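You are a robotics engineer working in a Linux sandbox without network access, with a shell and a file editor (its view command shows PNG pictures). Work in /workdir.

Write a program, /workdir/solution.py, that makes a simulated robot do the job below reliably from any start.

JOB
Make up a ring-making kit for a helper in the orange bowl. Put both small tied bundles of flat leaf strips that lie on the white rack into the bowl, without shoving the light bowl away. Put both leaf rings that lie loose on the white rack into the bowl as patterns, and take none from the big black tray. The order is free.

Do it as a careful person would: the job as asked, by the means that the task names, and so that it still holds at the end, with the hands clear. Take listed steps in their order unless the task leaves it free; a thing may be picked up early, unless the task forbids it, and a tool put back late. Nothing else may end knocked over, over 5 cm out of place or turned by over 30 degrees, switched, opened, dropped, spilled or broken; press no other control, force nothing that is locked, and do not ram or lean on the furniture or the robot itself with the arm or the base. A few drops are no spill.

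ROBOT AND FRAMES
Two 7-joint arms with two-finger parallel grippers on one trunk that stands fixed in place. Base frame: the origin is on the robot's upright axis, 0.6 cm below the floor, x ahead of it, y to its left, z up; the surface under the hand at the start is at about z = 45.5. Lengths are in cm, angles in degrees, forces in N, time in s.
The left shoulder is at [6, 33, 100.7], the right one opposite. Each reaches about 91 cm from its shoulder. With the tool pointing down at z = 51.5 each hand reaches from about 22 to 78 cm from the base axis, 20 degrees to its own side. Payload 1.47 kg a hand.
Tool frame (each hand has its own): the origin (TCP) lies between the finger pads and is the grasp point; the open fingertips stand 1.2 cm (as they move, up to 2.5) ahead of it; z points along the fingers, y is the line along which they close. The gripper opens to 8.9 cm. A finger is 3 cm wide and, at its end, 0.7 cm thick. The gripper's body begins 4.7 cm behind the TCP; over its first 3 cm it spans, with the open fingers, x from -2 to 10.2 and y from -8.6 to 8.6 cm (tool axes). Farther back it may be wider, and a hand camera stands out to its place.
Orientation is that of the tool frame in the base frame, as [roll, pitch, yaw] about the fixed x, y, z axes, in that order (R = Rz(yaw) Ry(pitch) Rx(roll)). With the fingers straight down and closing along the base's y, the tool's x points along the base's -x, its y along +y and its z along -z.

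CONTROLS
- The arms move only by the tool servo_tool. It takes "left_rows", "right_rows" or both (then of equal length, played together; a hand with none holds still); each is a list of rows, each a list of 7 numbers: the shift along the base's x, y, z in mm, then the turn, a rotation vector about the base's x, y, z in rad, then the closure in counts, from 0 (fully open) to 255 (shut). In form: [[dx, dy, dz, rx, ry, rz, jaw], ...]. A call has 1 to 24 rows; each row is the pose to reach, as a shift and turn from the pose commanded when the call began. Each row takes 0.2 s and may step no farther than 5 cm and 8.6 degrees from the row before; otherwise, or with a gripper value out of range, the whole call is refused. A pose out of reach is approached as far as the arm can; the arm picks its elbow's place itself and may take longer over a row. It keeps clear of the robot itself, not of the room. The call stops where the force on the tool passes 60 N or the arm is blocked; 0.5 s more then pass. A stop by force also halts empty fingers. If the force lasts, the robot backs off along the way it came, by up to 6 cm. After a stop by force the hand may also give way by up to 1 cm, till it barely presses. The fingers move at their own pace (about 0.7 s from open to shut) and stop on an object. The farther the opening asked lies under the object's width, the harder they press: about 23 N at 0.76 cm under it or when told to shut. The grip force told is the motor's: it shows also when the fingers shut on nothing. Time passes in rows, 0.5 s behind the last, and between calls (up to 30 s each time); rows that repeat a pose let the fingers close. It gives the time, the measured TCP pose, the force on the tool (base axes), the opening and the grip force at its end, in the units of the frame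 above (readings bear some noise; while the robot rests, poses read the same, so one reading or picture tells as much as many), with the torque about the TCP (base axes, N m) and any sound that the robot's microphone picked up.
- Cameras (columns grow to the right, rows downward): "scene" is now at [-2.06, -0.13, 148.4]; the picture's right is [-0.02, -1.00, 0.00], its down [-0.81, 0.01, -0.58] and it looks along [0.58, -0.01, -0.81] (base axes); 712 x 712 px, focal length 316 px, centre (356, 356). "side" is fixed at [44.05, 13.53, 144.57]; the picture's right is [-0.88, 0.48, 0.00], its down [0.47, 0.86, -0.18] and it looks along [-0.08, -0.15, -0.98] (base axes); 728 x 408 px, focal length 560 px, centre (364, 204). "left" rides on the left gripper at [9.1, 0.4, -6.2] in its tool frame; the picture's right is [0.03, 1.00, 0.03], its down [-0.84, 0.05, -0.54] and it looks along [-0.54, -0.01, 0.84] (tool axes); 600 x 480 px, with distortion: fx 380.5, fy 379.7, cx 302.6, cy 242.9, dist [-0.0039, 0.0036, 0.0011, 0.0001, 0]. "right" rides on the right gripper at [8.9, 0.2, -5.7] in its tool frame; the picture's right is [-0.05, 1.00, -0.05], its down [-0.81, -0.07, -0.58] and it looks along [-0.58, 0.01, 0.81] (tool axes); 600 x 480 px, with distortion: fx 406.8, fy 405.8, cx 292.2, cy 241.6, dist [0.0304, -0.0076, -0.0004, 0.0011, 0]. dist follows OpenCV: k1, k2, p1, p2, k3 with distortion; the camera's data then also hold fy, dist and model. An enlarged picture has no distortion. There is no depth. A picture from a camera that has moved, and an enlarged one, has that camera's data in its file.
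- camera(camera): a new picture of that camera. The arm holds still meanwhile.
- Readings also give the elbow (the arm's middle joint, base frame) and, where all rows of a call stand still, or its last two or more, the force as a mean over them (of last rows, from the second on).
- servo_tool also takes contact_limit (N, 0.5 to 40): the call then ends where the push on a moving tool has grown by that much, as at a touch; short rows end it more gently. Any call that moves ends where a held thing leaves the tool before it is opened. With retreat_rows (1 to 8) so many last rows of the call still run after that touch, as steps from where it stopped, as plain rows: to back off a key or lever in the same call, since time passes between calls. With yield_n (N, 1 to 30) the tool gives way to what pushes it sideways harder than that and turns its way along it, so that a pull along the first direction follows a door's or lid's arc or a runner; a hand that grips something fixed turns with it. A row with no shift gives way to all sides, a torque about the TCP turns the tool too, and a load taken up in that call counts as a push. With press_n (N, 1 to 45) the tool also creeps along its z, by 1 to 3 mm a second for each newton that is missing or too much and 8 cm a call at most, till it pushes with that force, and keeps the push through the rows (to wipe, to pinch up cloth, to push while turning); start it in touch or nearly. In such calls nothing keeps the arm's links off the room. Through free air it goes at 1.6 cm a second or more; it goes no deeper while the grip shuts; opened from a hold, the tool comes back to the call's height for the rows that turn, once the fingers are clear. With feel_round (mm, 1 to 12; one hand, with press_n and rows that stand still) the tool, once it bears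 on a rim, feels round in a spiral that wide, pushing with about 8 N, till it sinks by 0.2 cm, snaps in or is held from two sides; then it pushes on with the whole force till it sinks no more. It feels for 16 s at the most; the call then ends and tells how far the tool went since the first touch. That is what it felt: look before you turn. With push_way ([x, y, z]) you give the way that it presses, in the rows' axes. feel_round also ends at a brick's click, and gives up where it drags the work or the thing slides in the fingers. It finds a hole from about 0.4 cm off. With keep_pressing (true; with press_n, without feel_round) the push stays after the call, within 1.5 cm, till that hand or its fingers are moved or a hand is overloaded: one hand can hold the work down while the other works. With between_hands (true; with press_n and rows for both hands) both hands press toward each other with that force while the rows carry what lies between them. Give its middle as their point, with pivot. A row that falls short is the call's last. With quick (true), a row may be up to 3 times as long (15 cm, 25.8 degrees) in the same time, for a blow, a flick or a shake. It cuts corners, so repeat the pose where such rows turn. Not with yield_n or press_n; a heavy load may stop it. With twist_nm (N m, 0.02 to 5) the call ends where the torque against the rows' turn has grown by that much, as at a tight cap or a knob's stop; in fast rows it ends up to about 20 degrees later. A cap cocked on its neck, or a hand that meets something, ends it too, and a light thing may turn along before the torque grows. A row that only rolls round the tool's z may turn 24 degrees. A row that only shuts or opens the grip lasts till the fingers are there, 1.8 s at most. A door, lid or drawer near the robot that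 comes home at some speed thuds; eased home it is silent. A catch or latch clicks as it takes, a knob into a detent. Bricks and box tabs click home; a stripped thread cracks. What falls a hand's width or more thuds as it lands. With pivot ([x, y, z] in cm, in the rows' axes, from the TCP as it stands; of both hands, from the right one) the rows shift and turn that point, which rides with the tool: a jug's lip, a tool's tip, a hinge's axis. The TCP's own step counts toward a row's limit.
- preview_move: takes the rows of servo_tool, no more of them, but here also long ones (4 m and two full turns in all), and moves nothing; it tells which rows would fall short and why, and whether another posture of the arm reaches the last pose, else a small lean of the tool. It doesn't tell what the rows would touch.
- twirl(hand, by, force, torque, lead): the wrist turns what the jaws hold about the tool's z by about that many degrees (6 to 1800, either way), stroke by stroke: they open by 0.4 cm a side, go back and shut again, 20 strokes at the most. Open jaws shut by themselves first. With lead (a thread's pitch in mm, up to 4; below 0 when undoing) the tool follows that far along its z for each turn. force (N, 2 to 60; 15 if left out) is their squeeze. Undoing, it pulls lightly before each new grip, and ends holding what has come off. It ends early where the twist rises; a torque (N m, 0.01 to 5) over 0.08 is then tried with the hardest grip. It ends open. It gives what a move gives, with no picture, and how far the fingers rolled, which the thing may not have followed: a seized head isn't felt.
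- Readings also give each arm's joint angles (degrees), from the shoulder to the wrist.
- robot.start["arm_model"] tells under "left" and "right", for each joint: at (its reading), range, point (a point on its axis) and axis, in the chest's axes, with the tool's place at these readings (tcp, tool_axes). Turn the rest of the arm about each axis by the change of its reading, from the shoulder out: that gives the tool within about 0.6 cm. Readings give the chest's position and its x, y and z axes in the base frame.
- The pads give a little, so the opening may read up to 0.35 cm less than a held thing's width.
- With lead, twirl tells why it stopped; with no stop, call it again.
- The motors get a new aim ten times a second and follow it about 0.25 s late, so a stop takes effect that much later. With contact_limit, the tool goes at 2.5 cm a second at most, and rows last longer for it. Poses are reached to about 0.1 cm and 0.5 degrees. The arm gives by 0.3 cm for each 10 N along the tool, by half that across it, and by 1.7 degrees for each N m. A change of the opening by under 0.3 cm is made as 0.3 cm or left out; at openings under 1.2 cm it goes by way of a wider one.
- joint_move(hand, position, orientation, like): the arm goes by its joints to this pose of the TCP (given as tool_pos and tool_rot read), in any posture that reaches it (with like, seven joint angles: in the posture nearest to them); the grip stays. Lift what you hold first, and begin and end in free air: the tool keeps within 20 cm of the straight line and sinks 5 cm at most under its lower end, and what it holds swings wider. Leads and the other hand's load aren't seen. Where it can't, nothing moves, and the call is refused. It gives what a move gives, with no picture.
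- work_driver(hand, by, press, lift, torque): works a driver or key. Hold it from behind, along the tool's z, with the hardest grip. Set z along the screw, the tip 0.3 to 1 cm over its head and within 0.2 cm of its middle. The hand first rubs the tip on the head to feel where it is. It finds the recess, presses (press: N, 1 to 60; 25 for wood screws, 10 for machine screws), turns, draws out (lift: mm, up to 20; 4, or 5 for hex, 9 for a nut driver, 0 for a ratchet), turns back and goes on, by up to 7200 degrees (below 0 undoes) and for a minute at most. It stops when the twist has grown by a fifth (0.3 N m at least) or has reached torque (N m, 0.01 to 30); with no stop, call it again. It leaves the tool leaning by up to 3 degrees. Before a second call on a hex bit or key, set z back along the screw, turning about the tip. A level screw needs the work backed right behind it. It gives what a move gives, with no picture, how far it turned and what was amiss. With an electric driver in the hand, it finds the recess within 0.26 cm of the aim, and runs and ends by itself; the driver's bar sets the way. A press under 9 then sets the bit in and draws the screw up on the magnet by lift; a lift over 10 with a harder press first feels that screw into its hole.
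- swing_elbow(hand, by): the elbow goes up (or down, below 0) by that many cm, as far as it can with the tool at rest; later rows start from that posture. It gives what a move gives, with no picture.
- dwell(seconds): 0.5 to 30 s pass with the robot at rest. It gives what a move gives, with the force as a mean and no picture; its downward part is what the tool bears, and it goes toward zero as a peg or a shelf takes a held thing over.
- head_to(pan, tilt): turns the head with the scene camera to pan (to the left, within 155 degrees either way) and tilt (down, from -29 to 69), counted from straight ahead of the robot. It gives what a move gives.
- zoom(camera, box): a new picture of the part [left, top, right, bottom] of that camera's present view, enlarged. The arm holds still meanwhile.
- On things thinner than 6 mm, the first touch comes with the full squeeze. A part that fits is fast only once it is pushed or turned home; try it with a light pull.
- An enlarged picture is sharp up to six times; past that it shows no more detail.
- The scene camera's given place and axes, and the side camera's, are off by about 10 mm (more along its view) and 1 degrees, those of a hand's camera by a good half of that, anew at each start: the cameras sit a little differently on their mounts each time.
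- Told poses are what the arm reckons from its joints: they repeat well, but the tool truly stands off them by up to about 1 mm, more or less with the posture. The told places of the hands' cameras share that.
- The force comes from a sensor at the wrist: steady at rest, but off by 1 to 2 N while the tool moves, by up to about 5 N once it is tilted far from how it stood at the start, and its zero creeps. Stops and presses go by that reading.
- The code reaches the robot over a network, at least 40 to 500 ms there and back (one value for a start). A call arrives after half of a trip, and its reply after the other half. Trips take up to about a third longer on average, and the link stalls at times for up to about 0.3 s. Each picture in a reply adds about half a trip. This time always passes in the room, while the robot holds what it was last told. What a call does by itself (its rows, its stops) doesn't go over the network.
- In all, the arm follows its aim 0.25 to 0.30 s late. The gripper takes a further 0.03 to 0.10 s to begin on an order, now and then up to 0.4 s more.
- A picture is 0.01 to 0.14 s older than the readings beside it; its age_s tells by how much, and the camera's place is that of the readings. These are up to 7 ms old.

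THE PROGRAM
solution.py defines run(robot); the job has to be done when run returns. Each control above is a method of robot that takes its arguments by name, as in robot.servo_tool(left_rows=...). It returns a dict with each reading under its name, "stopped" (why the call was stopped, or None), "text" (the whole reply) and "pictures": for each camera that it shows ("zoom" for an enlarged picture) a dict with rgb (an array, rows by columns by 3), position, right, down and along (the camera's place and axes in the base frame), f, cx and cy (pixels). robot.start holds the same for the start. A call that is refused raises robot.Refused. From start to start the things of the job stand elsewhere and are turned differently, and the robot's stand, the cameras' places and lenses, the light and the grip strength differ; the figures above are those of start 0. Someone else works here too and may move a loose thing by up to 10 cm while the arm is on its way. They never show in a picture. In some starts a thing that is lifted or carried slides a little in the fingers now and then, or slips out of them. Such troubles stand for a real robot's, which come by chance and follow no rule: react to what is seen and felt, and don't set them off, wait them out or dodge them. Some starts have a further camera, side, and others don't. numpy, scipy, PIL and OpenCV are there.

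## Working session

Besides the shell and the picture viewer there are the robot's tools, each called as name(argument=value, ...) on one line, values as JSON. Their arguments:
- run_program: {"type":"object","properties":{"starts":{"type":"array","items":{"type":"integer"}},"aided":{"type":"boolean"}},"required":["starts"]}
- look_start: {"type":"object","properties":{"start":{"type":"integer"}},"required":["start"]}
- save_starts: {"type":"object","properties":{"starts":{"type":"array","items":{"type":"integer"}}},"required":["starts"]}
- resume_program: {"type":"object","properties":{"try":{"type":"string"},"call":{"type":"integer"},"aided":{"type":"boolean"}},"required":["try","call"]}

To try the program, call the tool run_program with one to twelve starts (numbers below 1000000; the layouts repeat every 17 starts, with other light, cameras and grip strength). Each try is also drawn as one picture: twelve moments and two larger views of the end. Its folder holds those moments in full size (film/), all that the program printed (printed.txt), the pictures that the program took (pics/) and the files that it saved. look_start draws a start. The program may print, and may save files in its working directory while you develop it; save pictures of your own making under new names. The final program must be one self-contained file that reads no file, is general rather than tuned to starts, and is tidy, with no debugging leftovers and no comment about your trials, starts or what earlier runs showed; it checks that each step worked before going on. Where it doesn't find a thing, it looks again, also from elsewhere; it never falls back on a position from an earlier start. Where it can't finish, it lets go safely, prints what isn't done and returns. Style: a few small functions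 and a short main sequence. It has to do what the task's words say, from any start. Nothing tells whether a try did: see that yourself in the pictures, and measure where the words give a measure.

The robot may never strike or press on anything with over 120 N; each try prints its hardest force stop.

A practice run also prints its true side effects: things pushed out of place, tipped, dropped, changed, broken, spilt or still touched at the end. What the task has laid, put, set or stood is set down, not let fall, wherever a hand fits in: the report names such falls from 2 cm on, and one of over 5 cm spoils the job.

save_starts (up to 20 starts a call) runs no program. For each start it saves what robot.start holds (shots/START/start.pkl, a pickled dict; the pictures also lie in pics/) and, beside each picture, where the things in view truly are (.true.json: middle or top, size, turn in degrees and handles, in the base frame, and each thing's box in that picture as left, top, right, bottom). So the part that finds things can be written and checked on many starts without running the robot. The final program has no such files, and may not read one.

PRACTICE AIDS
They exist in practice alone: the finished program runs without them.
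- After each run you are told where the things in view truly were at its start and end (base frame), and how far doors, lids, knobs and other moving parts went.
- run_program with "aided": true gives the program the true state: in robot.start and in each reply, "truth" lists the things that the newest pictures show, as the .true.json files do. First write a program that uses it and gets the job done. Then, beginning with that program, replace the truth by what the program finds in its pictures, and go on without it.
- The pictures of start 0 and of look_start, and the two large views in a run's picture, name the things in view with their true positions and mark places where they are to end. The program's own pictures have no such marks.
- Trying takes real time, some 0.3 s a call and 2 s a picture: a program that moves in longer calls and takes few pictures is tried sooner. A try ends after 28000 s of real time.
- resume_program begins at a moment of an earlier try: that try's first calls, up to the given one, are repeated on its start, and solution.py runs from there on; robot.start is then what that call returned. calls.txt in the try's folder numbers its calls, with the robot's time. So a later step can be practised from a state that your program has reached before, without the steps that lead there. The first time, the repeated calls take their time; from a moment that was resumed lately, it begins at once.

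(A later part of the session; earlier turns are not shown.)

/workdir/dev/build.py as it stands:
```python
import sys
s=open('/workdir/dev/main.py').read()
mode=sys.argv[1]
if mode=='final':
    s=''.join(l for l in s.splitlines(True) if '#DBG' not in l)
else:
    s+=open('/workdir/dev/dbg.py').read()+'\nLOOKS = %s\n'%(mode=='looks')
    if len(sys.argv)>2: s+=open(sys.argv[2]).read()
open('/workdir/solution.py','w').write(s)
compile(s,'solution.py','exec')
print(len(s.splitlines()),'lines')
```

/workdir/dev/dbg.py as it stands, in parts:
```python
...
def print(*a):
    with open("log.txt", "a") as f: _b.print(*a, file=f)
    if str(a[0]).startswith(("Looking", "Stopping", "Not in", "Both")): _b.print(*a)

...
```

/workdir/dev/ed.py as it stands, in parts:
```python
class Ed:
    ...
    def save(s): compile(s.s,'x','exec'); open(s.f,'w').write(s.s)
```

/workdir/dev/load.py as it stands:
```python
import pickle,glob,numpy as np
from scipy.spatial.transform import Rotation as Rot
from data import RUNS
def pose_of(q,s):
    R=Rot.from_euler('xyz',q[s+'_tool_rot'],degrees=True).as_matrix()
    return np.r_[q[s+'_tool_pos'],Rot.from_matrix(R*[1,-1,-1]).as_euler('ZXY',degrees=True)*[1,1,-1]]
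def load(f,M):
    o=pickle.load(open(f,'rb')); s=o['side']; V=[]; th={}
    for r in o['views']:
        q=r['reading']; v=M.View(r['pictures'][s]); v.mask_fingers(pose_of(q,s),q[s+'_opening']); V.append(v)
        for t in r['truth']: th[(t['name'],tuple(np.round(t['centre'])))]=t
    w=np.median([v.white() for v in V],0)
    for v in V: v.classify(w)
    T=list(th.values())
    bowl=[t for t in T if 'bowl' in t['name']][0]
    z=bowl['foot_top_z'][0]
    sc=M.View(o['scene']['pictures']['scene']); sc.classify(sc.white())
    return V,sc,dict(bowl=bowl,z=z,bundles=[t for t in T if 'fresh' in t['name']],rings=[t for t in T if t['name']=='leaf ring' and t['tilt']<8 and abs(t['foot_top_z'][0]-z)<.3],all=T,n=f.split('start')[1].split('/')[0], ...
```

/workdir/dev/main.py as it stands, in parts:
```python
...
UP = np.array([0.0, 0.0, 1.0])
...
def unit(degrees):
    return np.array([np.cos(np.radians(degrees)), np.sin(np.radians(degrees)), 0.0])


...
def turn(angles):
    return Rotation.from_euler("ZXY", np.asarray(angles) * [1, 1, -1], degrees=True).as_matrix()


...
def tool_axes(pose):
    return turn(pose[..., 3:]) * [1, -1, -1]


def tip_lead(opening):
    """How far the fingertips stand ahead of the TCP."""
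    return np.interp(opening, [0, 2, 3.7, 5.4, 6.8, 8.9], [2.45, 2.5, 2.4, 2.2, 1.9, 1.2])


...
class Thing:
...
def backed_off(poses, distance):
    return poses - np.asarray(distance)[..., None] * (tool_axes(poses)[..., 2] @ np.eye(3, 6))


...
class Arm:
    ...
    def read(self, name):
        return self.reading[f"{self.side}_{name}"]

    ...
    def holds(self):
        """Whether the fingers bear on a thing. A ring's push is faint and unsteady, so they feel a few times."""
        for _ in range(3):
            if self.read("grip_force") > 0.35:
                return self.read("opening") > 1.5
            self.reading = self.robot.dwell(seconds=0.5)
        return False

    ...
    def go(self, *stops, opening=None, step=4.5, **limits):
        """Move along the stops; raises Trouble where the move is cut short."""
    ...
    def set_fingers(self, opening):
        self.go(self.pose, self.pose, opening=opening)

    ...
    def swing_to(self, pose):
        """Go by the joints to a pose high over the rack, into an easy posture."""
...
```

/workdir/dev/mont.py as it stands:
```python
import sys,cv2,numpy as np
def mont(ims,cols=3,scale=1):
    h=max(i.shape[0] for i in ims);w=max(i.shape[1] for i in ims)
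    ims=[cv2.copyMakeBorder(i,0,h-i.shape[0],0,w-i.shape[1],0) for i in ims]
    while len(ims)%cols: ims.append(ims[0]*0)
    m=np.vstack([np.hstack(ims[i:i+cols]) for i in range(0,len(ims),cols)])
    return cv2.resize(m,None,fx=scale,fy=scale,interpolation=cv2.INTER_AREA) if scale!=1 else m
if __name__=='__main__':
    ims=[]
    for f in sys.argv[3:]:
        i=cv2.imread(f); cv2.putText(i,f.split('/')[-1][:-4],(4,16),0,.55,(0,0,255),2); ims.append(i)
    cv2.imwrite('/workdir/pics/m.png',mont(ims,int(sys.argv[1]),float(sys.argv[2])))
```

```bash
cd /workdir; grep -il "wall" dev/*.py runs/00*/solution.py runs/01[0-2]*/solution.py | tr '\n' ' '; echo; ls runs | head -30 | tr '\n' ' '; for r in runs/00[1-9]*; do echo "== $r"; tail -n 32 $r/solution.py | grep -v '^$' | cut -c1-170 | tail -n 14; done 2>/dev/null | head -150
```

```text
dev/final_v1.py dev/final_v2.py dev/main.py dev/main_v1.py dev/main_v2.py dev/main_v3.py dev/main_v4.py dev/main_v5.py dev/main_v6.py dev/main_v7.py dev/main_v8.py dev/p1.py dev/p1_old.py runs/011_start0/solution.py runs/012_start0/solution.py 
002_start10 004_start0 005_start0 006_start0 007_start0 008_start0 008_start10 008_start8 009_start0 009_start10 009_start8 010_start1 010_start11 010_start13 010_start15 010_start16 010_start2 010_start3 010_start4 010_start5 010_start7 011_start0 012_start0 013_start24 013_start25 013_start27 014_start21 014_start22 014_start23 014_start25 == runs/002_start10
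== runs/004_start0
    print(robot.preview_move(right_rows=[[120,160,-330,0,0,0,0]]))
    R.joint([45,-8,78], frame(0,33), like=[20,30,0,110,0,50,20])
    for p in ([42,0,75],[42,15,75],[55,0,75],[65,0,75],[65,-3,62],[53,-3,62],[40,0,64],[42,20,66]):
        R.move(p, frame(0,33)); r=shot('right', str(p))
    print(r['text'])
    R.move([38,20,62], frame(0,0)); shot('right','bowl')
    R.move([38,0,62], frame(-90,-20)); shot('right','bowlside')
    R.move([50,-3,66], frame(90,-10)); shot('right','trayside')
    R.move([45,-5,80], frame(-90,0))
    L.joint([45,15,80], frame(-90,90+33))
    for j in (0,100,150,255):
        R.move(jaw=j); shot('left', f'jaw{j}')
    R.move([45,-5,80], frame(0,0), jaw=100); shot('left','side')
    pickle.dump(out, open('out.pkl','wb'))
== runs/005_start0
        s.r = s.robot.joint_move(hand=s.side, position=list(map(float,pos)), orientation=list(map(float,Rot.from_matrix(rot).as_euler('xyz', degrees=True))), **kw)
        print(s.side, 'joint', s.pos, s.r[s.side+'_joint angles'], s.r['stopped'], s.r['clock'])
def run(robot):
    L, R = Arm(robot,'left'), Arm(robot,'right')
    def shot(cam, tag):
        r = robot.camera(camera=cam); print(tag, r['right_tool_pos'], r['right_tool_rot'], r['right_opening']); return r
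    R.joint([50,-15,80], frame(-90,0), like=[20,30,0,110,0,50,20])
    L.joint([50,25,90], frame(-90,0), like=[20,30,0,110,0,50,20])
    L.move([50,18,92], frame(-90,100))
    for j in (0,60,100,150,200,255):
        R.move(jaw=j); shot('left', f'jaw{j}')
    R.move([50,-15,80], frame(0,0), jaw=100); shot('left','side')
    R.move([50,-15,70], frame(0,0), jaw=100); shot('left','side')
    R.move([50,-15,70], frame(-90,0), jaw=100); shot('left','side')
== runs/006_start0
        s.r = s.robot.joint_move(hand=s.side, position=list(map(float,pos)), orientation=list(map(float,Rot.from_matrix(rot).as_euler('xyz', degrees=True))), **kw)
        print(s.side, 'joint', s.pos, s.r[s.side+'_joint angles'], s.r['stopped'], s.r['clock'])
def run(robot):
    L, R = Arm(robot,'left'), Arm(robot,'right')
    def shot(cam, tag):
        r = robot.camera(camera=cam); return r
    R.joint([50,-15,82], frame(-90,0), like=[20,30,0,110,0,50,20])
    L.joint([50,25,90], frame(-90,0), like=[20,30,0,110,0,50,20])
    L.move([50,14,80], frame(-90,105))
    for j in (0,60,100,150,200,255):
        R.move(jaw=j); shot('left', f'jaw{j}')
    R.move([50,-15,80], frame(0,0), jaw=100); shot('left','side')
    R.move([50,-15,72], frame(0,0), jaw=100); shot('left','side')
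    R.move([50,-15,72], frame(-90,0), jaw=100); shot('left','side')
== runs/007_start0
    L.move([45,45,85])
    R.joint([45,-8,78], frame(0,0), like=[20,30,0,110,0,50,20])
    R.move(jaw=255)
    print('rack')
    R.move([48,5,51]); R.move([48,5,46],contact_limit=3, step=.3); R.move([48,5,62])
    for y in (-7,-8,-9,-10,-11,-12):
        print('tray',y)
        R.move([49,y+1.5,62],frame(90,0)); R.move([49,y+1.5,54.5],contact_limit=3, step=.3); R.move([49,y+1.5,62])
    robot.camera(camera='side')
    for d in (0,3,4.5,5.5,6.5,7.5,8.5):
        print('bowl',d)
        R.move([38.2,19.8-d,57],frame(0,0)); r=R.move([38.2,19.8-d,47],contact_limit=1.5, step=.3); 
        r=robot.camera(camera='right'); print([t for t in r['truth'] if 'bowl' in t['name']])
        R.move([38.2,19.8-d,57])
== runs/008_start0
    out['zoom'] = robot.zoom(camera='scene', box=[int(u-150),int(v-150),int(u+150),int(v+150)])
    yaw = 88 if c[1]>30 else 0
    U, V, Z = unit(yaw), unit(yaw-90), np.array([0,0,1.])
    far = c+30*U+20*V
    A = L if far[1]>0 else R
    out['side']=A.side
    views=[]
    for eu,ev,tu,tv,h in [(0,-2,0,4,0),(-2,11,0,12,-35),(0,24,2,20,-50),(2,36,4,24,-10),(15,35,14,24,35),(13,22,12,20,50),(12,9,10,14,10),(25,10,22,18,-25),(28,22,24,22,0
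        eye=c+eu*U+ev*V+38*Z
        az=np.degrees(np.arctan2(*(eye-A.shoulder)[1::-1]))
        r=A.look(eye, c+tu*U+tv*V, az+h); r['reading']=A.r; views.append(r)
    out['views']=views
    pickle.dump(out, open('out.pkl','wb'))
    print(' '*3000)
== runs/008_start10
    out['zoom'] = robot.zoom(camera='scene', box=[int(u-150),int(v-150),int(u+150),int(v+150)])
    yaw = 88 if c[1]>30 else 0
    U, V, Z = unit(yaw), unit(yaw-90), np.array([0,0,1.])
    far = c+30*U+20*V
    A = L if far[1]>0 else R
    out['side']=A.side
    views=[]
    for eu,ev,tu,tv,h in [(0,-2,0,4,0),(-2,11,0,12,-35),(0,24,2,20,-50),(2,36,4,24,-10),(15,35,14,24,35),(13,22,12,20,50),(12,9,10,14,10),(25,10,22,18,-25),(28,22,24,22,0
        eye=c+eu*U+ev*V+38*Z
        az=np.degrees(np.arctan2(*(eye-A.shoulder)[1::-1]))
        r=A.look(eye, c+tu*U+tv*V, az+h); r['reading']=A.r; views.append(r)
    out['views']=views
    pickle.dump(out, open('out.pkl','wb'))
    print(' '*3000)
== runs/008_start8
    out['zoom'] = robot.zoom(camera='scene', box=[int(u-150),int(v-150),int(u+150),int(v+150)])
    yaw = 88 if c[1]>30 else 0
    U, V, Z = unit(yaw), unit(yaw-90), np.array([0,0,1.])
    far = c+30*U+20*V
    A = L if far[1]>0 else R
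    out['side']=A.side
    views=[]
    for eu,ev,tu,tv,h in [(0,-2,0,4,0),(-2,11,0,12,-35),(0,24,2,20,-50),(2,36,4,24,-10),(15,35,14,24,35),(13,22,12,20,50),(12,9,10,14,10),(25,10,22,18,-25),(28,22,24,22,0
        eye=c+eu*U+ev*V+38*Z
        az=np.degrees(np.arctan2(*(eye-A.shoulder)[1::-1]))
        r=A.look(eye, c+tu*U+tv*V, az+h); r['reading']=A.r; views.append(r)
    out['views']=views
    pickle.dump(out, open('out.pkl','wb'))
    print(' '*3000)
== runs/009_start0
    u, v = [p['f']*(d@p[k])/(d@p['along'])+356 for k in ('right','down')]
    out['zoom'] = robot.zoom(camera='scene', box=[int(u-150),int(v-150),int(u+150),int(v+150)])
    yaw = 88 if c[1]>30 else 0
    U, V, Z = unit(yaw), unit(yaw-90), np.array([0,0,1.])
    far = c+30*U+20*V
    A = L if far[1]>0 else R
    out['side']=A.side
    views=[]
    for eu,ev,tu,tv,h in [(0,-1,0,3,130),(-2,11,0,11,95),(0,23,2,20,60),(2,35,4,24,95),(14,34,14,24,125),(12,22,12,20,135),(12,9,10,12,100),(23,9,22,16,50),(25,21,24,22,4
        eye=c+eu*U+ev*V+38*Z
        az=np.degrees(np.arctan2(*(eye-A.shoulder)[1::-1]))
        r=A.look(eye, c+tu*U+tv*V, az-A.sign*h); r['reading']=A.r; views.append(r)
    out['views']=views
    pickle.dump(out, open('out.pkl','wb'))
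== runs/009_start10
    u, v = [p['f']*(d@p[k])/(d@p['along'])+356 for k in ('right','down')]
    out['zoom'] = robot.zoom(camera='scene', box=[int(u-150),int(v-150),int(u+150),int(v+150)])
    yaw = 88 if c[1]>30 else 0
    U, V, Z = unit(yaw), unit(yaw-90), np.array([0,0,1.])
    far = c+30*U+20*V
    A = L if far[1]>0 else R
    out['side']=A.side
    views=[]
    for eu,ev,tu,tv,h in [(0,-1,0,3,130),(-2,11,0,11,95),(0,23,2,20,60),(2,35,4,24,95),(14,34,14,24,125),(12,22,12,20,135),(12,9,10,12,100),(23,9,22,16,50),(25,21,24,22,4
        eye=c+eu*U+ev*V+38*Z
        az=np.degrees(np.arctan2(*(eye-A.shoulder)[1::-1]))
        r=A.look(eye, c+tu*U+tv*V, az-A.sign*h); r['reading']=A.r; views.append(r)
    out['views']=views
    pickle.dump(out, open('out.pkl','wb'))
== runs/009_start8
    u, v = [p['f']*(d@p[k])/(d@p['along'])+356 for k in ('right','down')]
    out['zoom'] = robot.zoom(camera='scene', box=[int(u-150),int(v-150),int(u+150),int(v+150)])
    yaw = 88 if c[1]>30 else 0
    U, V, Z = unit(yaw), unit(yaw-90), np.array([0,0,1.])
    far = c+30*U+20*V
    A = L if far[1]>0 else R
    out['side']=A.side
    views=[]
    for eu,ev,tu,tv,h in [(0,-1,0,3,130),(-2,11,0,11,95),(0,23,2,20,60),(2,35,4,24,95),(14,34,14,24,125),(12,22,12,20,135),(12,9,10,12,100),(23,9,22,16,50),(25,21,24,22,4
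        eye=c+eu*U+ev*V+38*Z
        az=np.degrees(np.arctan2(*(eye-A.shoulder)[1::-1]))
        r=A.look(eye, c+tu*U+tv*V, az-A.sign*h); r['reading']=A.r; views.append(r)
    out['views']=views
```

```bash
cd /workdir; cat > dev/exp_wall.py <<'E'


def run(robot):
    arm = Arm(robot, "right")
    def ring(near=None):
        t = robot.camera(camera="right")["truth"]
        return min((u for u in t if u["name"] == "leaf ring"), key=lambda u: np.linalg.norm(u["centre"] - (arm.pose[:3] if near is None else near)))
    arm.swing_to(np.array([52.6, -12.7, 64, 90, 0, 0.]))
    u = ring(np.array([52.6, -12.7, 46])); _b.print(u)
    c = np.array(u["centre"]); top = u["foot_top_z"][1]
    pose = np.r_[c[0] + 1.5, c[1], top + 2.5 - 1.8, 90, 0, 0]
    arm.go(backed_off(pose, 3), opening=2.1); ring()
    try: arm.go(pose, contact_limit=3)
    except Trouble as t: _b.print(t)
    _b.print(arm.pose, ring())
    for o in (1.7, 1.35, 1.0, 0.7, 0.4, 0):
        try: arm.set_fingers(o)
        except Trouble as t: _b.print(t)
        f = arm.read("grip_force"); arm.reading = robot.dwell(seconds=0.5)
        _b.print(o, arm.read("opening"), f, arm.read("grip_force"), arm.read("wrist_force"), ring(), [v for k, v in arm.reading.items() if "sound" in k])
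    up = backed_off(pose, 8)
    try:
        arm.go(up)
        for _ in range(3):
            arm.go(up + [10, 0, 0, 0, 0, 0], up - [10, 0, 0, 0, 0, 0], up)
            _b.print(arm.read("opening"), arm.read("grip_force"), ring())
        arm.go(pose, contact_limit=3)
    except Trouble as t: _b.print(t)
    arm.set_fingers(2.1); arm.go(up, step=1); _b.print(ring())
E
python3 dev/build.py dbg dev/exp_wall.py
```

```text
1277 lines
```

run_program(starts=[114], aided=true)

```text
start 114: the program ran to its end; ended at 44 s after 35 calls; force stops 0; side effects: none; picture: runs/054_start114/film.png
truly, at the start (base frame, cm): fresh strip bundle middle [38.5, -10.1, 45.7], turned 6.0 degrees; orange bowl middle [37.9, 13.0, 47.5], turned -91.0 degrees; fresh strip bundle middle [38.7, -0.2, 45.7], turned -12.0 degrees; leaf ring middle [52.6, -12.7, 46.1], turned -100.0 degrees; leaf ring middle [67.8, -11.0, 46.2], turned -91.0 degrees; leaf strip middle [64.9, 14.8, 55.7], turned -121.0 degrees; leaf strip middle [68.5, 21.7, 55.9], turned -85.0 degrees; leaf strip middle [68.3, 14.9, 56.0], turned -70.0 degrees; leaf strip middle [68.7, 25.0, 56.2], turned -112.0 degrees; leaf strip middle [68.3, 23.3, 55.7], turned -68.0 degrees; leaf strip middle [65.1, 27.5, 55.4], turned -87.0 degrees; leaf strip middle [74.1, 22.8, 57.2], turned -121.0 degrees; leaf strip middle [71.6, 16.6, 55.8], turned -104.0 degrees; leaf strip middle [74.7, 17.8, 57.1], turned -120.0 degrees; leaf strip middle [70.3, 25.9, 55.5], turned -28.0 degrees; leaf strip middle [70.5, 13.7, 55.3], turned -170.0 degrees
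truly, at the end (base frame, cm): fresh strip bundle middle [38.5, -10.1, 45.7], turned 6.0 degrees; orange bowl middle [37.9, 13.0, 47.5], turned -91.0 degrees; fresh strip bundle middle [38.7, -0.2, 45.7], turned -12.0 degrees; leaf ring middle [52.6, -12.6, 46.1], turned -100.0 degrees; leaf ring middle [67.8, -11.0, 46.2], turned -91.0 degrees; leaf ring middle [55.2, -22.5, 49.4], turned 89.0 degrees; leaf ring middle [48.8, -22.9, 48.5], turned -137.0 degrees; rib offcut middle [61.0, -14.9, 44.5], turned -11.0 degrees; leaf ring middle [47.7, -25.0, 51.7], turned 172.0 degrees; leaf strip middle [62.9, -11.9, 44.5], turned -20.0 degrees; leaf ring middle [51.8, -24.5, 46.4], turned -4.0 degrees; leaf ring middle [44.2, -22.2, 48.8], turned -119.0 degrees; leaf ring middle [56.2, -25.0, 46.4], turned -5.0 degrees; leaf ring middle [61.5, -23.5, 46.5], turned 172.0 degrees; leaf ring middle [51.3, -27.8, 50.0], turned 41.0 degrees; leaf ring middle [56.1, -28.5, 50.1], turned -157.0 degrees
{'name': 'leaf ring', 'centre': [52.6, -12.7, 46.1], 'size': [4.1, 4.0, 3.4], 'yaw': -100.0, 'tilt': 0, 'foot_top_z': [44.4, 47.8]}
[ 54.08       -12.65        48.53        90.4005236   -0.09999863  -0.30000046] {'name': 'leaf ring', 'centre': [52.6, -12.7, 46.1], 'size': [4.1, 4.0, 3.4], 'yaw': -100.0, 'tilt': 0, 'foot_top_z': [44.4, 47.8]}
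1.7 1.64 0.0 0.0 [0.0, 0.1, 0.0] {'name': 'leaf ring', 'centre': [52.6, -12.7, 46.1], 'size': [4.1, 4.0, 3.4], 'yaw': -100.0, 'tilt': 0, 'foot_top_z': [44.4, 47.8]} []
1.35 1.36 0.1 0.2 [0.0, 0.1, -0.1] {'name': 'leaf ring', 'centre': [52.6, -12.7, 46.1], 'size': [4.1, 4.0, 3.4], 'yaw': -100.0, 'tilt': 0, 'foot_top_z': [44.4, 47.8]} []
1.0 0.93 0.4 0.2 [0.0, 0.1, -0.1] {'name': 'leaf ring', 'centre': [52.6, -12.6, 46.1], 'size': [4.1, 4.0, 3.4], 'yaw': -101.0, 'tilt': 0, 'foot_top_z': [44.4, 47.8]} []
0.7 0.81 13.9 13.5 [0.1, 0.1, -0.1] {'name': 'leaf ring', 'centre': [52.6, -12.6, 46.1], 'size': [4.1, 4.0, 3.4], 'yaw': -101.0, 'tilt': 0, 'foot_top_z': [44.4, 47.8]} []
0.4 0.81 12.8 13.1 [0.0, 0.1, -0.1] {'name': 'leaf ring', 'centre': [52.6, -12.6, 46.1], 'size': [4.1, 4.0, 3.4], 'yaw': -101.0, 'tilt': 0, 'foot_top_z': [44.4, 47.8]} []
0 0.81 12.9 13.4 [0.1, 0.0, 0.0] {'name': 'leaf ring', 'centre': [52.6, -12.6, 46.1], 'size': [4.1, 4.0, 3.4], 'yaw': -101.0, 'tilt': 0, 'foot_top_z': [44.4, 47.8]} []
0.81 12.6 {'name': 'leaf ring', 'centre': [52.6, -12.7, 54.1], 'size': [4.1, 4.0, 3.4], 'yaw': -101.0, 'tilt': 0, 'foot_top_z': [52.4, 55.8]}
0.81 13.0 {'name': 'leaf ring', 'centre': [52.7, -12.7, 54.2], 'size': [4.1, 4.0, 3.4], 'yaw': -101.0, 'tilt': 0, 'foot_top_z': [52.5, 55.9]}
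0.81 12.8 {'name': 'leaf ring', 'centre': [52.6, -12.6, 54.1], 'size': [4.1, 4.0, 3.4], 'yaw': -101.0, 'tilt': 0, 'foot_top_z': [52.4, 55.8]}
{'name': 'leaf ring', 'centre': [52.6, -12.6, 46.1], 'size': [4.1, 4.0, 3.4], 'yaw': -100.0, 'tilt': 0, 'foot_top_z': [44.4, 47.8]}
```

```bash
cd /workdir; cp dev/final_v2.py /tmp/keep.py; cat dev/sizes.py | head -20; cat dev/rl.py; python3 - <<'E'
import json,glob,numpy as np
out={}
for d in glob.glob('shots/*'):
    T=[]
    for f in glob.glob(d+'/pics/*.true.json'):
        j=json.load(open(f)); T+= j if isinstance(j,list) else j.get('things',[])
    if not out: print(T[0])
    key='centre' if 'centre' in T[0] else 'middle'
    b=[t for t in T if t['name']=='fresh strip bundle']
    if not b: continue
    r={tuple(t[key]):(t['size'],t['tilt']) for t in T if t['name']=='leaf ring' and abs(t[key][2]-b[0][key][2]-0.5)<0.25 and t['tilt']<10}
    out[int(d.split('/')[1])]=list(r.values())
for k in sorted(out):
    if k<17: print(k,out[k],'|',out.get(k+17))
E
```

```text
from rl import *; import re,sys
from dataclasses import replace
from multiprocessing import Pool
M.dbg=lambda *a:0
def best(views,s,t):
    c=[M.settle(views,s,replace(t,size=t.size*k).resting(s)) for k in np.arange(.92,1.2,.02)]
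    return max(c,key=lambda t:t.score)
def one(run):
    try: s,d=site_of(run)
    except: return
    vs=[view_of(run,n,d) for n in numbers(run)[:12] if 'scene' not in pickle.load(open(f'/workdir/runs/{run}/v{n:03d}.pkl','rb'))['pictures']]
    tr=[t for v in vs for t in v.truth if t['name']=='leaf ring']
    out=[]
    for t in sorted(s.things,key=lambda t:-t.centre[0]):
        if t.kind=='ring':
            u=min(tr,key=lambda u:np.linalg.norm(u['centre']-t.centre)); w=np.mean(u['size'][:2])
            f=best([v for v in vs if s.in_sight(v,t.centre)],s.without(t),t)
            out.append('| %.2f (%.2f)'%(f.size[0]/w,f.score))
            for m in re.finditer(r'close look #(\d+) ring \[(.*?)\]',open(log_of(run)).read()):
                if np.linalg.norm(np.array(m[2].split(),float)-t.centre)<1:
import pickle,glob,numpy as np,cv2,os
import main as M
from load import pose_of
from mont import mont
np.set_printoptions(suppress=True,linewidth=200)
M.dbg=print
def site_of(run,k=0):
    d=pickle.load(open(sorted(glob.glob(f'/workdir/runs/{run}/site*.pkl'))[k],'rb'))
    s=M.Site.__new__(M.Site); s.__dict__.update(d['site']); s.bowl=M.Bowl(**s.bowl); s.things=[M.Thing(**t) for t in s.things]
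    return s,d
def view_of(run,n,d):
    r=pickle.load(open(f'/workdir/runs/{run}/v{n:03d}.pkl','rb')); side=list(r['pictures'])[0]
    v=M.View(r['pictures'][side]); q=r['reading']; v.pose=pose_of(q,side); v.opening=q[side+'_opening']; v.mask_fingers(v.pose,v.opening); v.remount(d['mount']); v.classify(d['white']); v.truth=r.get('truth'); v.n=n
    return v
def numbers(run): return sorted(int(os.path.basename(f)[1:4]) for f in glob.glob(f'/workdir/runs/{run}/v*.pkl'))
def grey(a): return cv2.cvtColor(np.clip(a*255,0,255).astype(np.uint8),cv2.COLOR_GRAY2BGR)
def log_of(run):
    f=f'/workdir/runs/{run}/log.txt'
    return f if os.path.exists(f) else f'/workdir/runs/{run}/printed.txt'
{'name': 'fresh strip bundle', 'centre': [37.9, -1.5, 44.7], 'size': [16.6, 3.7, 2.7], 'yaw': 174.0, 'tilt': 0, 'foot_top_z': [43.3, 46.0], 'box': [389, 205, 455, 291]}
0 [([4.2, 4.0, 3.4], 0), ([4.2, 4.0, 3.4], 4)] | [([4.2, 4.0, 3.4], 0), ([4.2, 4.0, 3.4], 3)]
1 [([4.2, 4.0, 3.4], 3), ([4.2, 4.0, 3.4], 4)] | [([4.2, 4.0, 3.4], 3), ([4.2, 4.0, 3.4], 3)]
2 [([4.1, 3.9, 3.3], 0), ([4.1, 3.9, 3.3], 3)] | [([4.1, 3.9, 3.3], 0), ([4.1, 3.9, 3.3], 3)]
3 [([4.1, 3.9, 3.3], 3), ([4.1, 3.9, 3.3], 3)] | None
4 [([3.8, 3.6, 3.1], 3), ([3.8, 3.6, 3.1], 3)] | None
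5 [([3.6, 3.5, 3.0], 0), ([3.7, 3.5, 3.0], 3)] | None
7 [([4.0, 3.9, 3.3], 0), ([4.1, 3.8, 3.3], 3)] | None
8 [([3.7, 3.6, 3.0], 0), ([3.7, 3.5, 3.0], 0)] | None
9 [([4.1, 3.9, 3.3], 3), ([4.1, 3.9, 3.3], 3)] | None
10 [([4.0, 3.9, 3.3], 4), ([4.1, 3.8, 3.3], 4)] | [([4.0, 3.9, 3.3], 4), ([4.1, 3.8, 3.3], 4)]
11 [([4.1, 3.9, 3.3], 0), ([4.1, 3.9, 3.3], 3)] | None
12 [([4.1, 4.0, 3.4], 0), ([4.2, 3.9, 3.4], 3)] | None
13 [([4.2, 4.0, 3.4], 4), ([4.2, 4.0, 3.4], 4)] | None
14 [([4.2, 4.0, 3.4], 0), ([4.3, 4.0, 3.4], 4)] | None
15 [([4.2, 4.0, 3.4], 3), ([4.2, 4.0, 3.4], 4)] | None
16 [([4.1, 4.0, 3.4], 0), ([4.2, 3.9, 3.4], 3)] | None
```

```bash
cd /workdir; python3 - <<'E'
import glob,numpy as np
from PIL import Image
p=[f for f in sorted(glob.glob('runs/054_start114/pics/*.png')) if '/000' not in f]
Image.fromarray(np.hstack([np.array(Image.open(p[i]).convert('RGB'))[180:,120:480] for i in (1,2,8,9)])).save('/tmp/s.png')
E
```

```text
(no output)
```

View /tmp/s.png

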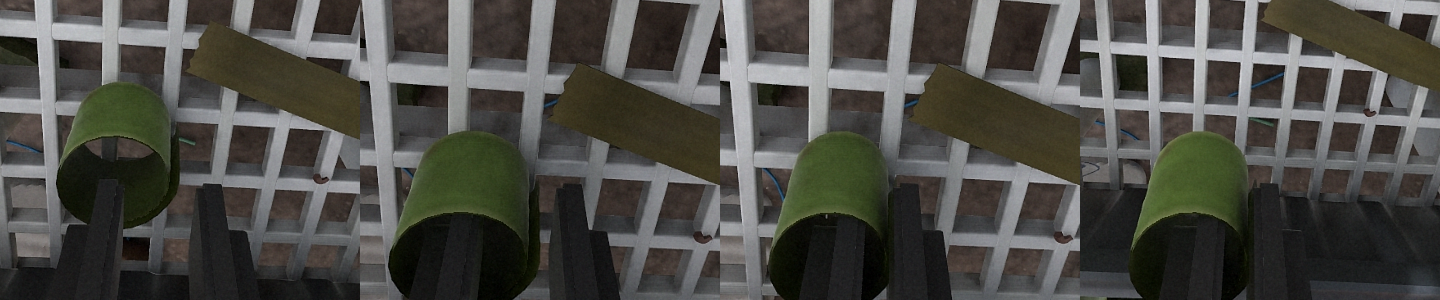

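```bash
cd /workdir; cat > dev/exp_wall.py <<'E'


def wall_grips(ring, holds, depth):
    width, _, height = ring.size
    opening, lean = width / 2 + 0.3, np.copysign(1, holds[:, 2:3])
    upright, slanted = holds[:, :3], np.c_[holds[:, :2], lean * np.maximum(abs(holds[:, 2:3]), 22)]
    stops = []
    for angles, sunk, gap in ((slanted, 0.55, 0.7), (slanted, 0.55, -0.2), (upright, 0.55, -0.2), (upright, depth, -0.2)):
        pose = np.c_[ring.centre + height / 2 * UP + lean * (gap + 0.15 - width / 2) * turn(angles * [1, 0, 0])[..., 0], angles]
        edge = np.c_[-1.5 * lean, holds[:, 3] * (opening / 2 + 0.4), np.full(len(holds), tip_lead(opening) - sunk)]
        pose[:, :3] -= np.einsum("nij,nj->ni", tool_axes(pose), edge)
        stops.append(pose)
    return np.stack(stops, 1), opening


def run(robot):
    T = robot.camera(camera="scene")["truth"] + robot.start["truth"]
    bowl = np.array([t for t in T if t["name"] == "orange bowl"][0]["centre"])
    u = min((t for t in T if t["name"] == "leaf ring"), key=lambda t: np.linalg.norm(t["centre"] - bowl))
    c = np.array(u["centre"]); W, H = min(u["size"][:2]), u["size"][2]
    arm = Arm(robot, "left" if c[1] > 0 else "right")
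    h0 = 180 if bowl[1] > 30 and c[1] > 30 else 90
    if c[1] > 0: h0 -= 180
    def ring(near):
        t = robot.camera(camera=arm.side)["truth"]
        return min((u for u in t if u["name"] == "leaf ring"), key=lambda u: np.linalg.norm(u["centre"] - near))
    arm.swing_to(np.r_[c + 18 * UP, h0, 0, 0.])
    home = c + (bowl - c) * [1, 1, 0] / np.linalg.norm(bowl - c) * SHIFT
    _b.print(arm.side, u["size"])
    rng = np.random.default_rng(0)
    for roll, pitch, side, ex, ey, ez, depth in TRIALS:
        if u["tilt"] > 20: break
        c = np.array(u["centre"]); h = h0 + rng.uniform(-25, 25)
        guess = Thing("ring", c + ex * unit(h) + ey * unit(h + 90) + ez * UP, np.zeros(3), np.array([W, W, H]))
        (way,), opening = wall_grips(guess, np.array([[h, roll, pitch * arm.sign, side]], float), depth)
        s = [roll, pitch, side, (ex, ey, ez), depth, "->"]
        arm.go(backed_off(way[0], 3.25), opening=opening)
        try: arm.go(way[0], contact_limit=3); arm.go(*way[1:], step=0.3, contact_limit=3)
        except Trouble as t: s += ["STOP", (arm.pose - way[-1]).round(1)[[2, 5]]]
        s += ["Fz", arm.read("wrist_force")[2]]
        try: arm.set_fingers(0)
        except Trouble as t: s += ["LEFT"]
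        s += [arm.read("wrist_force")[2], "grip", arm.read("opening"), arm.read("grip_force")]
        p = arm.pose; up = p + [0, 0, 4, 0, 0, 0]; d = np.r_[8 * unit(h0 + 90), 0, 0, 0]
        try: arm.go(up, up + d, up - d, up)
        except Trouble as t: s += ["LOST"]
        u = ring(arm.pose[:3])
        s += [arm.read("opening"), "held", ((u["centre"] - arm.pose[:3]) @ tool_axes(arm.pose)).round(1), u["tilt"], u["size"][:2]]
        p[:2] += (home - u["centre"])[:2]
        try: arm.go(p + [0, 0, 4, 15, 0, 0]); arm.go(p + [0, 0, 0.25, 15, 0, 0], contact_limit=3)
        except Trouble as t: s += ["DOWNSTOP"]
        arm.set_fingers(opening); arm.go(backed_off(arm.pose, 4), step=1)
        u = ring(home); s += ["down", (u["centre"] - home).round(1), u["tilt"]]
        _b.print(*s)

SHIFT = 2
TRIALS = [(0, .01, 1, 0, 0, 0, 1.4), (0, .01, -1, .3, 0, 0, 1.4), (0, .01, 1, -.3, 0, 0, 1.4), (0, .01, -1, 0, .2, 0, 1.4), (0, .01, -1, 0, -.2, 0, 1.4),
          (0, .01, 1, 0, 0, -.3, 1.4), (0, .01, 1, .2, 0, .3, 1.4), (0, .01, 1, 0, 0, 0, 2.0), (0, 10, 1, 0, 0, 0, 1.4), (8, .01, 1, 0, 0, 0, 1.4), (-8, .01, 1, 0, 0, 0, 1.4),
          (0, 20, 1, 0, 0, 0, 1.1), (0, 30, 1, 0, 0, 0, 1.3), (0, 20, 1, 0, 0, -.2, 1.4)]
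E
python3 dev/build.py dbg dev/exp_wall.py; python3 dev/slides.py 02 037 2>/dev/null | cut -c1-200 | grep -E "[1-9]\.[0-9]|0\.[5-9]" | head -20
```

```text
1307 lines
start19 | r 0.4,-0.6 0.4,-0.5 0.5,-0.6 | r 0.1,-0.2 0.1,-0.1 0.1,-0.1 | b 0.1,0.0,-0 0.1,0.0,0 0.1,0.0,0 | b -0.0,-0.1,-0 0.0,-0.0,0 0.0,-0.1,0
tart106 | r 0.0,0.1 -0.0,0.1 -0.0,0.1 | r 0.0,0.1 -0.1,0.1 -0.1,0.1 | b 0.1,0.1,1 -0.0,0.4,-5 0.0,0.4,-5 | b 0.1,0.1,-0 0.1,0.8,1 0.1,0.7,1
tart106 | r -0.0,0.1 -0.1,0.0 -0.0,0.0 | r -0.1,0.0 0.0,0.1 0.0,0.0 | b -0.1,0.3,3 -0.2,0.5,-6 -0.1,0.6,-6 | b 0.1,-0.0,-0 0.1,0.4,0 0.0,0.4,0
start41 | r -0.1,-0.0 -0.1,-0.0 -0.1,-0.0 2.4,1.8
start43 | r -0.0,0.1 -0.2,0.6 -0.3,0.6 | r 0.1,-0.0 0.1,-0.0 0.0,0.0 | b -0.0,0.1,-0 -0.1,0.2,1 -0.1,0.1,1 | b 0.1,0.2,1 -0.0,0.6,5 -0.0,1.0,3
```

run_program(starts=[5,8], aided=true)

```text
start 5: the program crashed; ended at 30 s after 21 calls; force stops 0; side effects: none; picture: runs/055_start5/film.png
truly, at the start (base frame, cm): fresh strip bundle middle [36.6, -8.7, 39.2], turned -5.0 degrees; orange bowl middle [36.2, 13.0, 40.9], turned -80.0 degrees; fresh strip bundle middle [35.9, -0.5, 39.2], turned 176.0 degrees; leaf ring middle [48.3, -5.8, 39.5], turned -81.0 degrees; leaf ring middle [62.9, -6.0, 39.6], turned -92.0 degrees; leaf ring middle [45.1, -18.8, 44.5], turned 173.0 degrees; leaf ring middle [40.6, -23.6, 45.7], turned 5.0 degrees; leaf ring middle [48.4, -21.2, 43.0], turned 42.0 degrees; leaf ring middle [52.8, -29.4, 45.2], turned -6.0 degrees; leaf ring middle [52.6, -21.8, 43.0], turned -156.0 degrees; leaf ring middle [45.9, -29.3, 44.8], turned 169.0 degrees; leaf ring middle [51.7, -16.5, 42.5], turned 90.0 degrees; leaf ring middle [51.8, -25.8, 43.2], turned 121.0 degrees; leaf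 ring middle [40.7, -19.3, 43.6], turned 66.0 degrees; leaf ring middle [43.4, -21.3, 42.7], turned 22.0 degrees; leaf ring middle [39.2, -29.9, 46.5], turned -161.0 degrees
truly, at the end (base frame, cm): fresh strip bundle middle [36.6, -8.7, 39.2], turned -5.0 degrees; orange bowl middle [36.2, 13.0, 40.9], turned -80.0 degrees; fresh strip bundle middle [35.9, -0.5, 39.2], turned 176.0 degrees; leaf ring middle [47.2, -3.2, 39.5], turned -84.0 degrees; leaf ring middle [62.9, -6.0, 39.6], turned -92.0 degrees; leaf strip middle [51.9, 3.6, 38.4], turned 11.0 degrees; leaf strip middle [53.7, 5.2, 38.7], turned 8.0 degrees; leaf strip middle [52.8, 4.9, 38.2], turned 2.0 degrees; leaf strip middle [58.3, -7.1, 38.1], turned -19.0 degrees; leaf strip middle [59.6, 2.5, 38.9], turned -32.0 degrees; leaf ring middle [51.7, -16.5, 42.5], turned 90.0 degrees; rib offcut middle [58.1, -8.8, 38.1], turned 29.0 degrees; leaf ring middle [46.0, -17.0, 41.6], turned -136.0 degrees; leaf ring middle [42.0, -16.4, 41.8], turned -118.0 degrees; leaf strip middle [59.5, 5.2, 38.7], turned -2.0 degrees; leaf ring middle [45.1, -18.8, 44.5], turned 173.0 degrees
right [3.6, 3.5, 3.0]
0 0.01 1 (0, 0, 0) 1.4 -> STOP [  1.  -12.6] Fz 3.9 5.0 grip 0.24 24.1 0.24 held [1.3 1.7 3.3] 14 [3.6, 3.5] down [-0.   0.9  0. ] 0
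Traceback (most recent call last):
  File "solution.py", line 1300, in run
    arm.set_fingers(opening); arm.go(backed_off(arm.pose, 4), step=1)
                              ~~~~~~^^^^^^^^^^^^^^^^^^^^^^^^^^^^^^^^^
  File "solution.py", line 733, in go
    raise FellShort(f"the {self.side} arm fell short of its goal")
<run_path>.FellShort: the right arm fell short of its goal

start 8: the program ran to its end; ended at 240 s after 156 calls; force stops 0; side effects: none; picture: runs/055_start8/film.png
truly, at the start (base frame, cm): fresh strip bundle middle [39.3, 0.5, 41.7], turned 180.0 degrees; orange bowl middle [37.9, 21.8, 43.4], turned -75.0 degrees; fresh strip bundle middle [40.9, 8.0, 41.7], turned 9.0 degrees; leaf ring middle [55.0, 0.8, 42.0], turned -97.0 degrees; leaf ring middle [68.9, 3.4, 42.0], turned -86.0 degrees; leaf ring middle [48.2, -17.0, 48.4], turned 11.0 degrees; leaf ring middle [47.5, -23.6, 49.1], turned -155.0 degrees; leaf ring middle [52.3, -11.7, 47.1], turned 179.0 degrees; leaf strip middle [59.8, 27.5, 48.7], turned -82.0 degrees; leaf strip middle [63.2, 25.8, 51.2], turned -114.0 degrees; leaf ring middle [54.3, -22.3, 47.5], turned 175.0 degrees; leaf ring middle [47.8, -12.6, 46.2], turned 72.0 degrees; leaf ring middle [50.7, -14.4, 45.2], turned 28.0 degrees; leaf ring middle [55.8, -13.7, 45.5], turned 48.0 degrees; leaf ring middle [46.0, -19.7, 46.2], turned -140.0 degrees; leaf ring middle [61.3, -21.5, 47.9], turned 0.0 degrees
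truly, at the end (base frame, cm): fresh strip bundle middle [39.3, 0.5, 41.7], turned 180.0 degrees; orange bowl middle [37.9, 21.8, 43.4], turned -75.0 degrees; fresh strip bundle middle [40.9, 8.0, 41.7], turned 9.0 degrees; leaf ring middle [54.5, 2.5, 42.0], turned -124.0 degrees; leaf ring middle [68.9, 3.4, 42.0], turned -86.0 degrees; leaf ring middle [58.7, -8.6, 45.0], turned 96.0 degrees; leaf strip middle [64.3, 1.5, 40.6], turned -15.0 degrees; rib offcut middle [63.7, -0.9, 40.6], turned 70.0 degrees; leaf strip middle [56.6, 11.9, 40.9], turned 17.0 degrees; leaf ring middle [53.0, -9.7, 44.2], turned -130.0 degrees; leaf ring middle [52.3, -11.7, 47.1], turned 179.0 degrees; leaf strip middle [57.5, 13.3, 40.7], turned 8.0 degrees; leaf strip middle [58.3, 13.7, 41.2], turned 14.0 degrees; leaf ring middle [48.8, -9.5, 44.4], turned -112.0 degrees; leaf ring middle [55.9, -10.7, 42.3], turned 3.0 degrees; leaf strip middle [64.6, 11.7, 41.5], turned -25.0 degrees
left [3.7, 3.6, 3.0]
0 0.01 1 (0, 0, 0) 1.4 -> STOP [1.1 5.3] Fz 1.9 5.6 grip 0.11 17.5 0.11 held [-1.1  1.5  3.9] 4 [3.7, 3.6] down [-0.  -0.5  0. ] 0
0 0.01 -1 (0.3, 0, 0) 1.4 -> Fz 0.3 0.3 grip 0.97 21.6 0.8 held [ 0.1 -1.3  2.7] 0 [3.7, 3.6] down [0.2 0.4 0. ] 0
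0 0.01 1 (-0.3, 0, 0) 1.4 -> STOP [1.1 7.7] Fz 0.3 0.0 grip 1.2 21.8 1.2 held [0.1 1.2 3.4] 12 [3.7, 3.6] down [0.1 0.1 4.3] 9
0 0.01 -1 (0, 0.2, 0) 1.4 -> Fz 0.2 0.2 grip 0.0 17.8 0.0 held [ 0.2  1.1 10.9] 0 [3.7, 3.6] down [-2.   1.1  0. ] 0
0 0.01 -1 (0, -0.2, 0) 1.4 -> STOP [1.1 0.9] Fz 3.0 2.3 grip 0.0 17.6 0.0 held [-0.4 -1.7  7.6] 0 [3.7, 3.6] down [-1.9  1.9  0. ] 0
0 0.01 1 (0, 0, -0.3) 1.4 -> STOP [ 1.1 16.5] Fz 0.5 6.1 grip 0.36 19.3 0.32 held [-1.6  1.3  3.2] 17 [3.7, 3.6] down [-0.   0.1  0. ] 0
0 0.01 1 (0.2, 0, 0.3) 1.4 -> STOP [1.1 0.8] Fz 0.2 1.0 grip 0.0 17.9 0.0 held [-0.1  1.1  7.9] 0 [3.7, 3.6] down [0.2 0.4 0. ] 0
0 0.01 1 (0, 0, 0) 2.0 -> STOP [1.6 9.3] Fz 2.2 3.5 grip 0.29 18.5 0.29 held [-1.8  1.4  2.8] 31 [3.7, 3.6] down [-0.6  0.1  0. ] 0
0 10 1 (0, 0, 0) 1.4 -> STOP [0.8 2.4] Fz -0.3 5.4 grip 0.11 18.0 0.11 held [-1.4  1.6  3.7] 1 [3.7, 3.6] down [ 0.1 -0.3  0. ] 0
8 0.01 1 (0, 0, 0) 1.4 -> STOP [1.1 0.8] Fz 2.6 1.6 grip 0.0 17.4 0.0 held [-0.4  1.6  7.6] 0 [3.7, 3.6] down [0.4 0.5 0. ] 0
-8 0.01 1 (0, 0, 0) 1.4 -> STOP [ 1.2 10.5] Fz 0.6 7.4 grip 0.15 18.3 0.11 held [-2.3  1.5  3.4] 24 [3.7, 3.6] down [-0.5  1.   0. ] 0
0 20 1 (0, 0, 0) 1.1 -> STOP [ 0.1 -0.1] Fz 1.0 5.2 grip 0.36 19.2 0.36 held [-1.5  1.6  3.1] 10 [3.7, 3.6] down [ 0.1 -0.1  0. ] 0
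0 30 1 (0, 0, 0) 1.3 -> Fz 0.5 5.1 grip 0.4 19.5 0.36 held [-1.5  1.7  2.9] 12 [3.7, 3.6] down [ 0.4 -0.3  0. ] 0
0 20 1 (0, 0, -0.2) 1.4 -> STOP [0.6 0.1] Fz 2.2 6.5 grip 0.15 18.0 0.11 held [-1.9  1.6  3.1] 19 [3.7, 3.6] down [0.8 0.2 0. ] 0
```

```bash
cd /workdir; cat > dev/exp_corner.py <<'E'


def corner_grips(ring, holds, depth):
    width, _, height = ring.size
    opening, slant = width / 2 + 0.3, np.radians(holds[:, 2:3])
    poses = np.c_[ring.centre + (height / 2 - depth) * UP - depth / np.tan(2 * slant) * turn(holds[:, :3] * [1, 0, 0])[..., 0], holds[:, :3]]
    corner = [-1.5, 0, tip_lead(opening)] + holds[:, 3:] * [0, opening / 2 + 0.4, 0]
    poses[:, :3] -= np.einsum("nij,nj->ni", tool_axes(poses), corner)
    return poses, opening


def run(robot):
    T = robot.camera(camera="scene")["truth"] + robot.start["truth"]
    bowl = np.array([t for t in T if t["name"] == "orange bowl"][0]["centre"])
    u = min((t for t in T if t["name"] == "leaf ring"), key=lambda t: np.linalg.norm(t["centre"] - bowl))
    c = np.array(u["centre"]); W, H = min(u["size"][:2]), u["size"][2]
    arm = Arm(robot, "left" if c[1] > 0 else "right")
    h0 = 40 if c[1] > 30 else -20 if c[1] > 0 else -5
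    def ring(near):
        t = robot.camera(camera=arm.side)["truth"]
        return min((u for u in t if u["name"] == "leaf ring"), key=lambda u: np.linalg.norm(u["centre"] - near))
    arm.swing_to(np.r_[c + 18 * UP, h0, 0, 20.])
    home = c + (bowl - c) * [1, 1, 0] / np.linalg.norm(bowl - c) * SHIFT
    _b.print(arm.side, u["size"])
    rng = np.random.default_rng(0)
    for roll, pitch, side, ex, ey, ez in TRIALS:
        if u["tilt"] > 20 or u["centre"][2] > home[2] + 1: break
        c = np.array(u["centre"]); h = h0 + rng.uniform(-15, 0)
        guess = Thing("ring", c + ex * unit(h) + ey * unit(h + 90) + ez * UP, np.zeros(3), np.array([W, W, H]))
        depth = (W - SPARE) * np.sin(np.radians(2 * pitch)) / 2
        (pose,), opening = corner_grips(guess, np.array([[h, roll, pitch, side]], float), depth)
        s = [roll, pitch, side, (ex, ey, ez), "d%.1f" % (depth - ez), "->"]
        arm.go(pose + [0, 0, 3, 0, 0, 0], opening=opening)
        try: arm.go(pose, step=0.3, contact_limit=3)
        except Trouble as t: s += ["STOP", (arm.pose - pose).round(1)[2]]
        s += ["Fz", arm.read("wrist_force")[2]]
        try: arm.set_fingers(0)
        except Trouble as t: s += ["LEFT"]
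        s += [arm.read("wrist_force")[2], "grip", arm.read("opening"), arm.read("grip_force")]
        p = arm.pose; up = p + [0, 0, 4, 0, 0, 0]; d = np.r_[8 * unit(h0 + 10), 0, 0, 0]
        try: arm.go(up, up + d, up, up + d, up)
        except Trouble as t: s += ["LOST"]
        u = ring(arm.pose[:3])
        tip = arm.pose[:3] + tool_axes(arm.pose) @ [-1.5, 0, 2.45]
        s += [arm.read("opening"), "held", ((u["centre"] + H / 2 * UP - tip) @ turn(arm.pose[3:] * [1, 0, 0])).round(1), u["tilt"]]
        p[:2] += (home - u["centre"])[:2]
        try: arm.go(p + [0, 0, 4, 20, 0, 0]); arm.go(p + [0, 0, 0.25, 20, 0, 0], contact_limit=3)
        except Trouble as t: s += ["DOWNSTOP"]
        arm.set_fingers(opening); arm.go(arm.pose + [0, 0, 3, 0, 0, 0], step=1)
        u = ring(home); s += ["down", (u["centre"] - home).round(1)[2], u["tilt"]]
        _b.print(*s)

SHIFT, SPARE = 1, 1.2
TRIALS = [(0, 36, 1, 0, 0, 0), (0, 36, -1, .25, 0, 0), (0, 36, 1, -.25, 0, 0), (0, 36, -1, 0, .25, 0), (0, 36, -1, 0, -.25, 0),
          (0, 36, 1, 0, 0, -.3), (0, 36, 1, 0, 0, .3), (0, 36, 1, 0, 0, -.5), (0, 45, 1, 0, 0, 0), (0, 45, -1, 0, 0, -.2), (0, 28, 1, 0, 0, 0), (0, 28, -1, 0, 0, -.2),
          (10, 36, 1, 0, 0, 0), (-10, 36, 1, 0, 0, 0)]
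E
python3 dev/build.py dbg dev/exp_corner.py
```

```text
1304 lines
```

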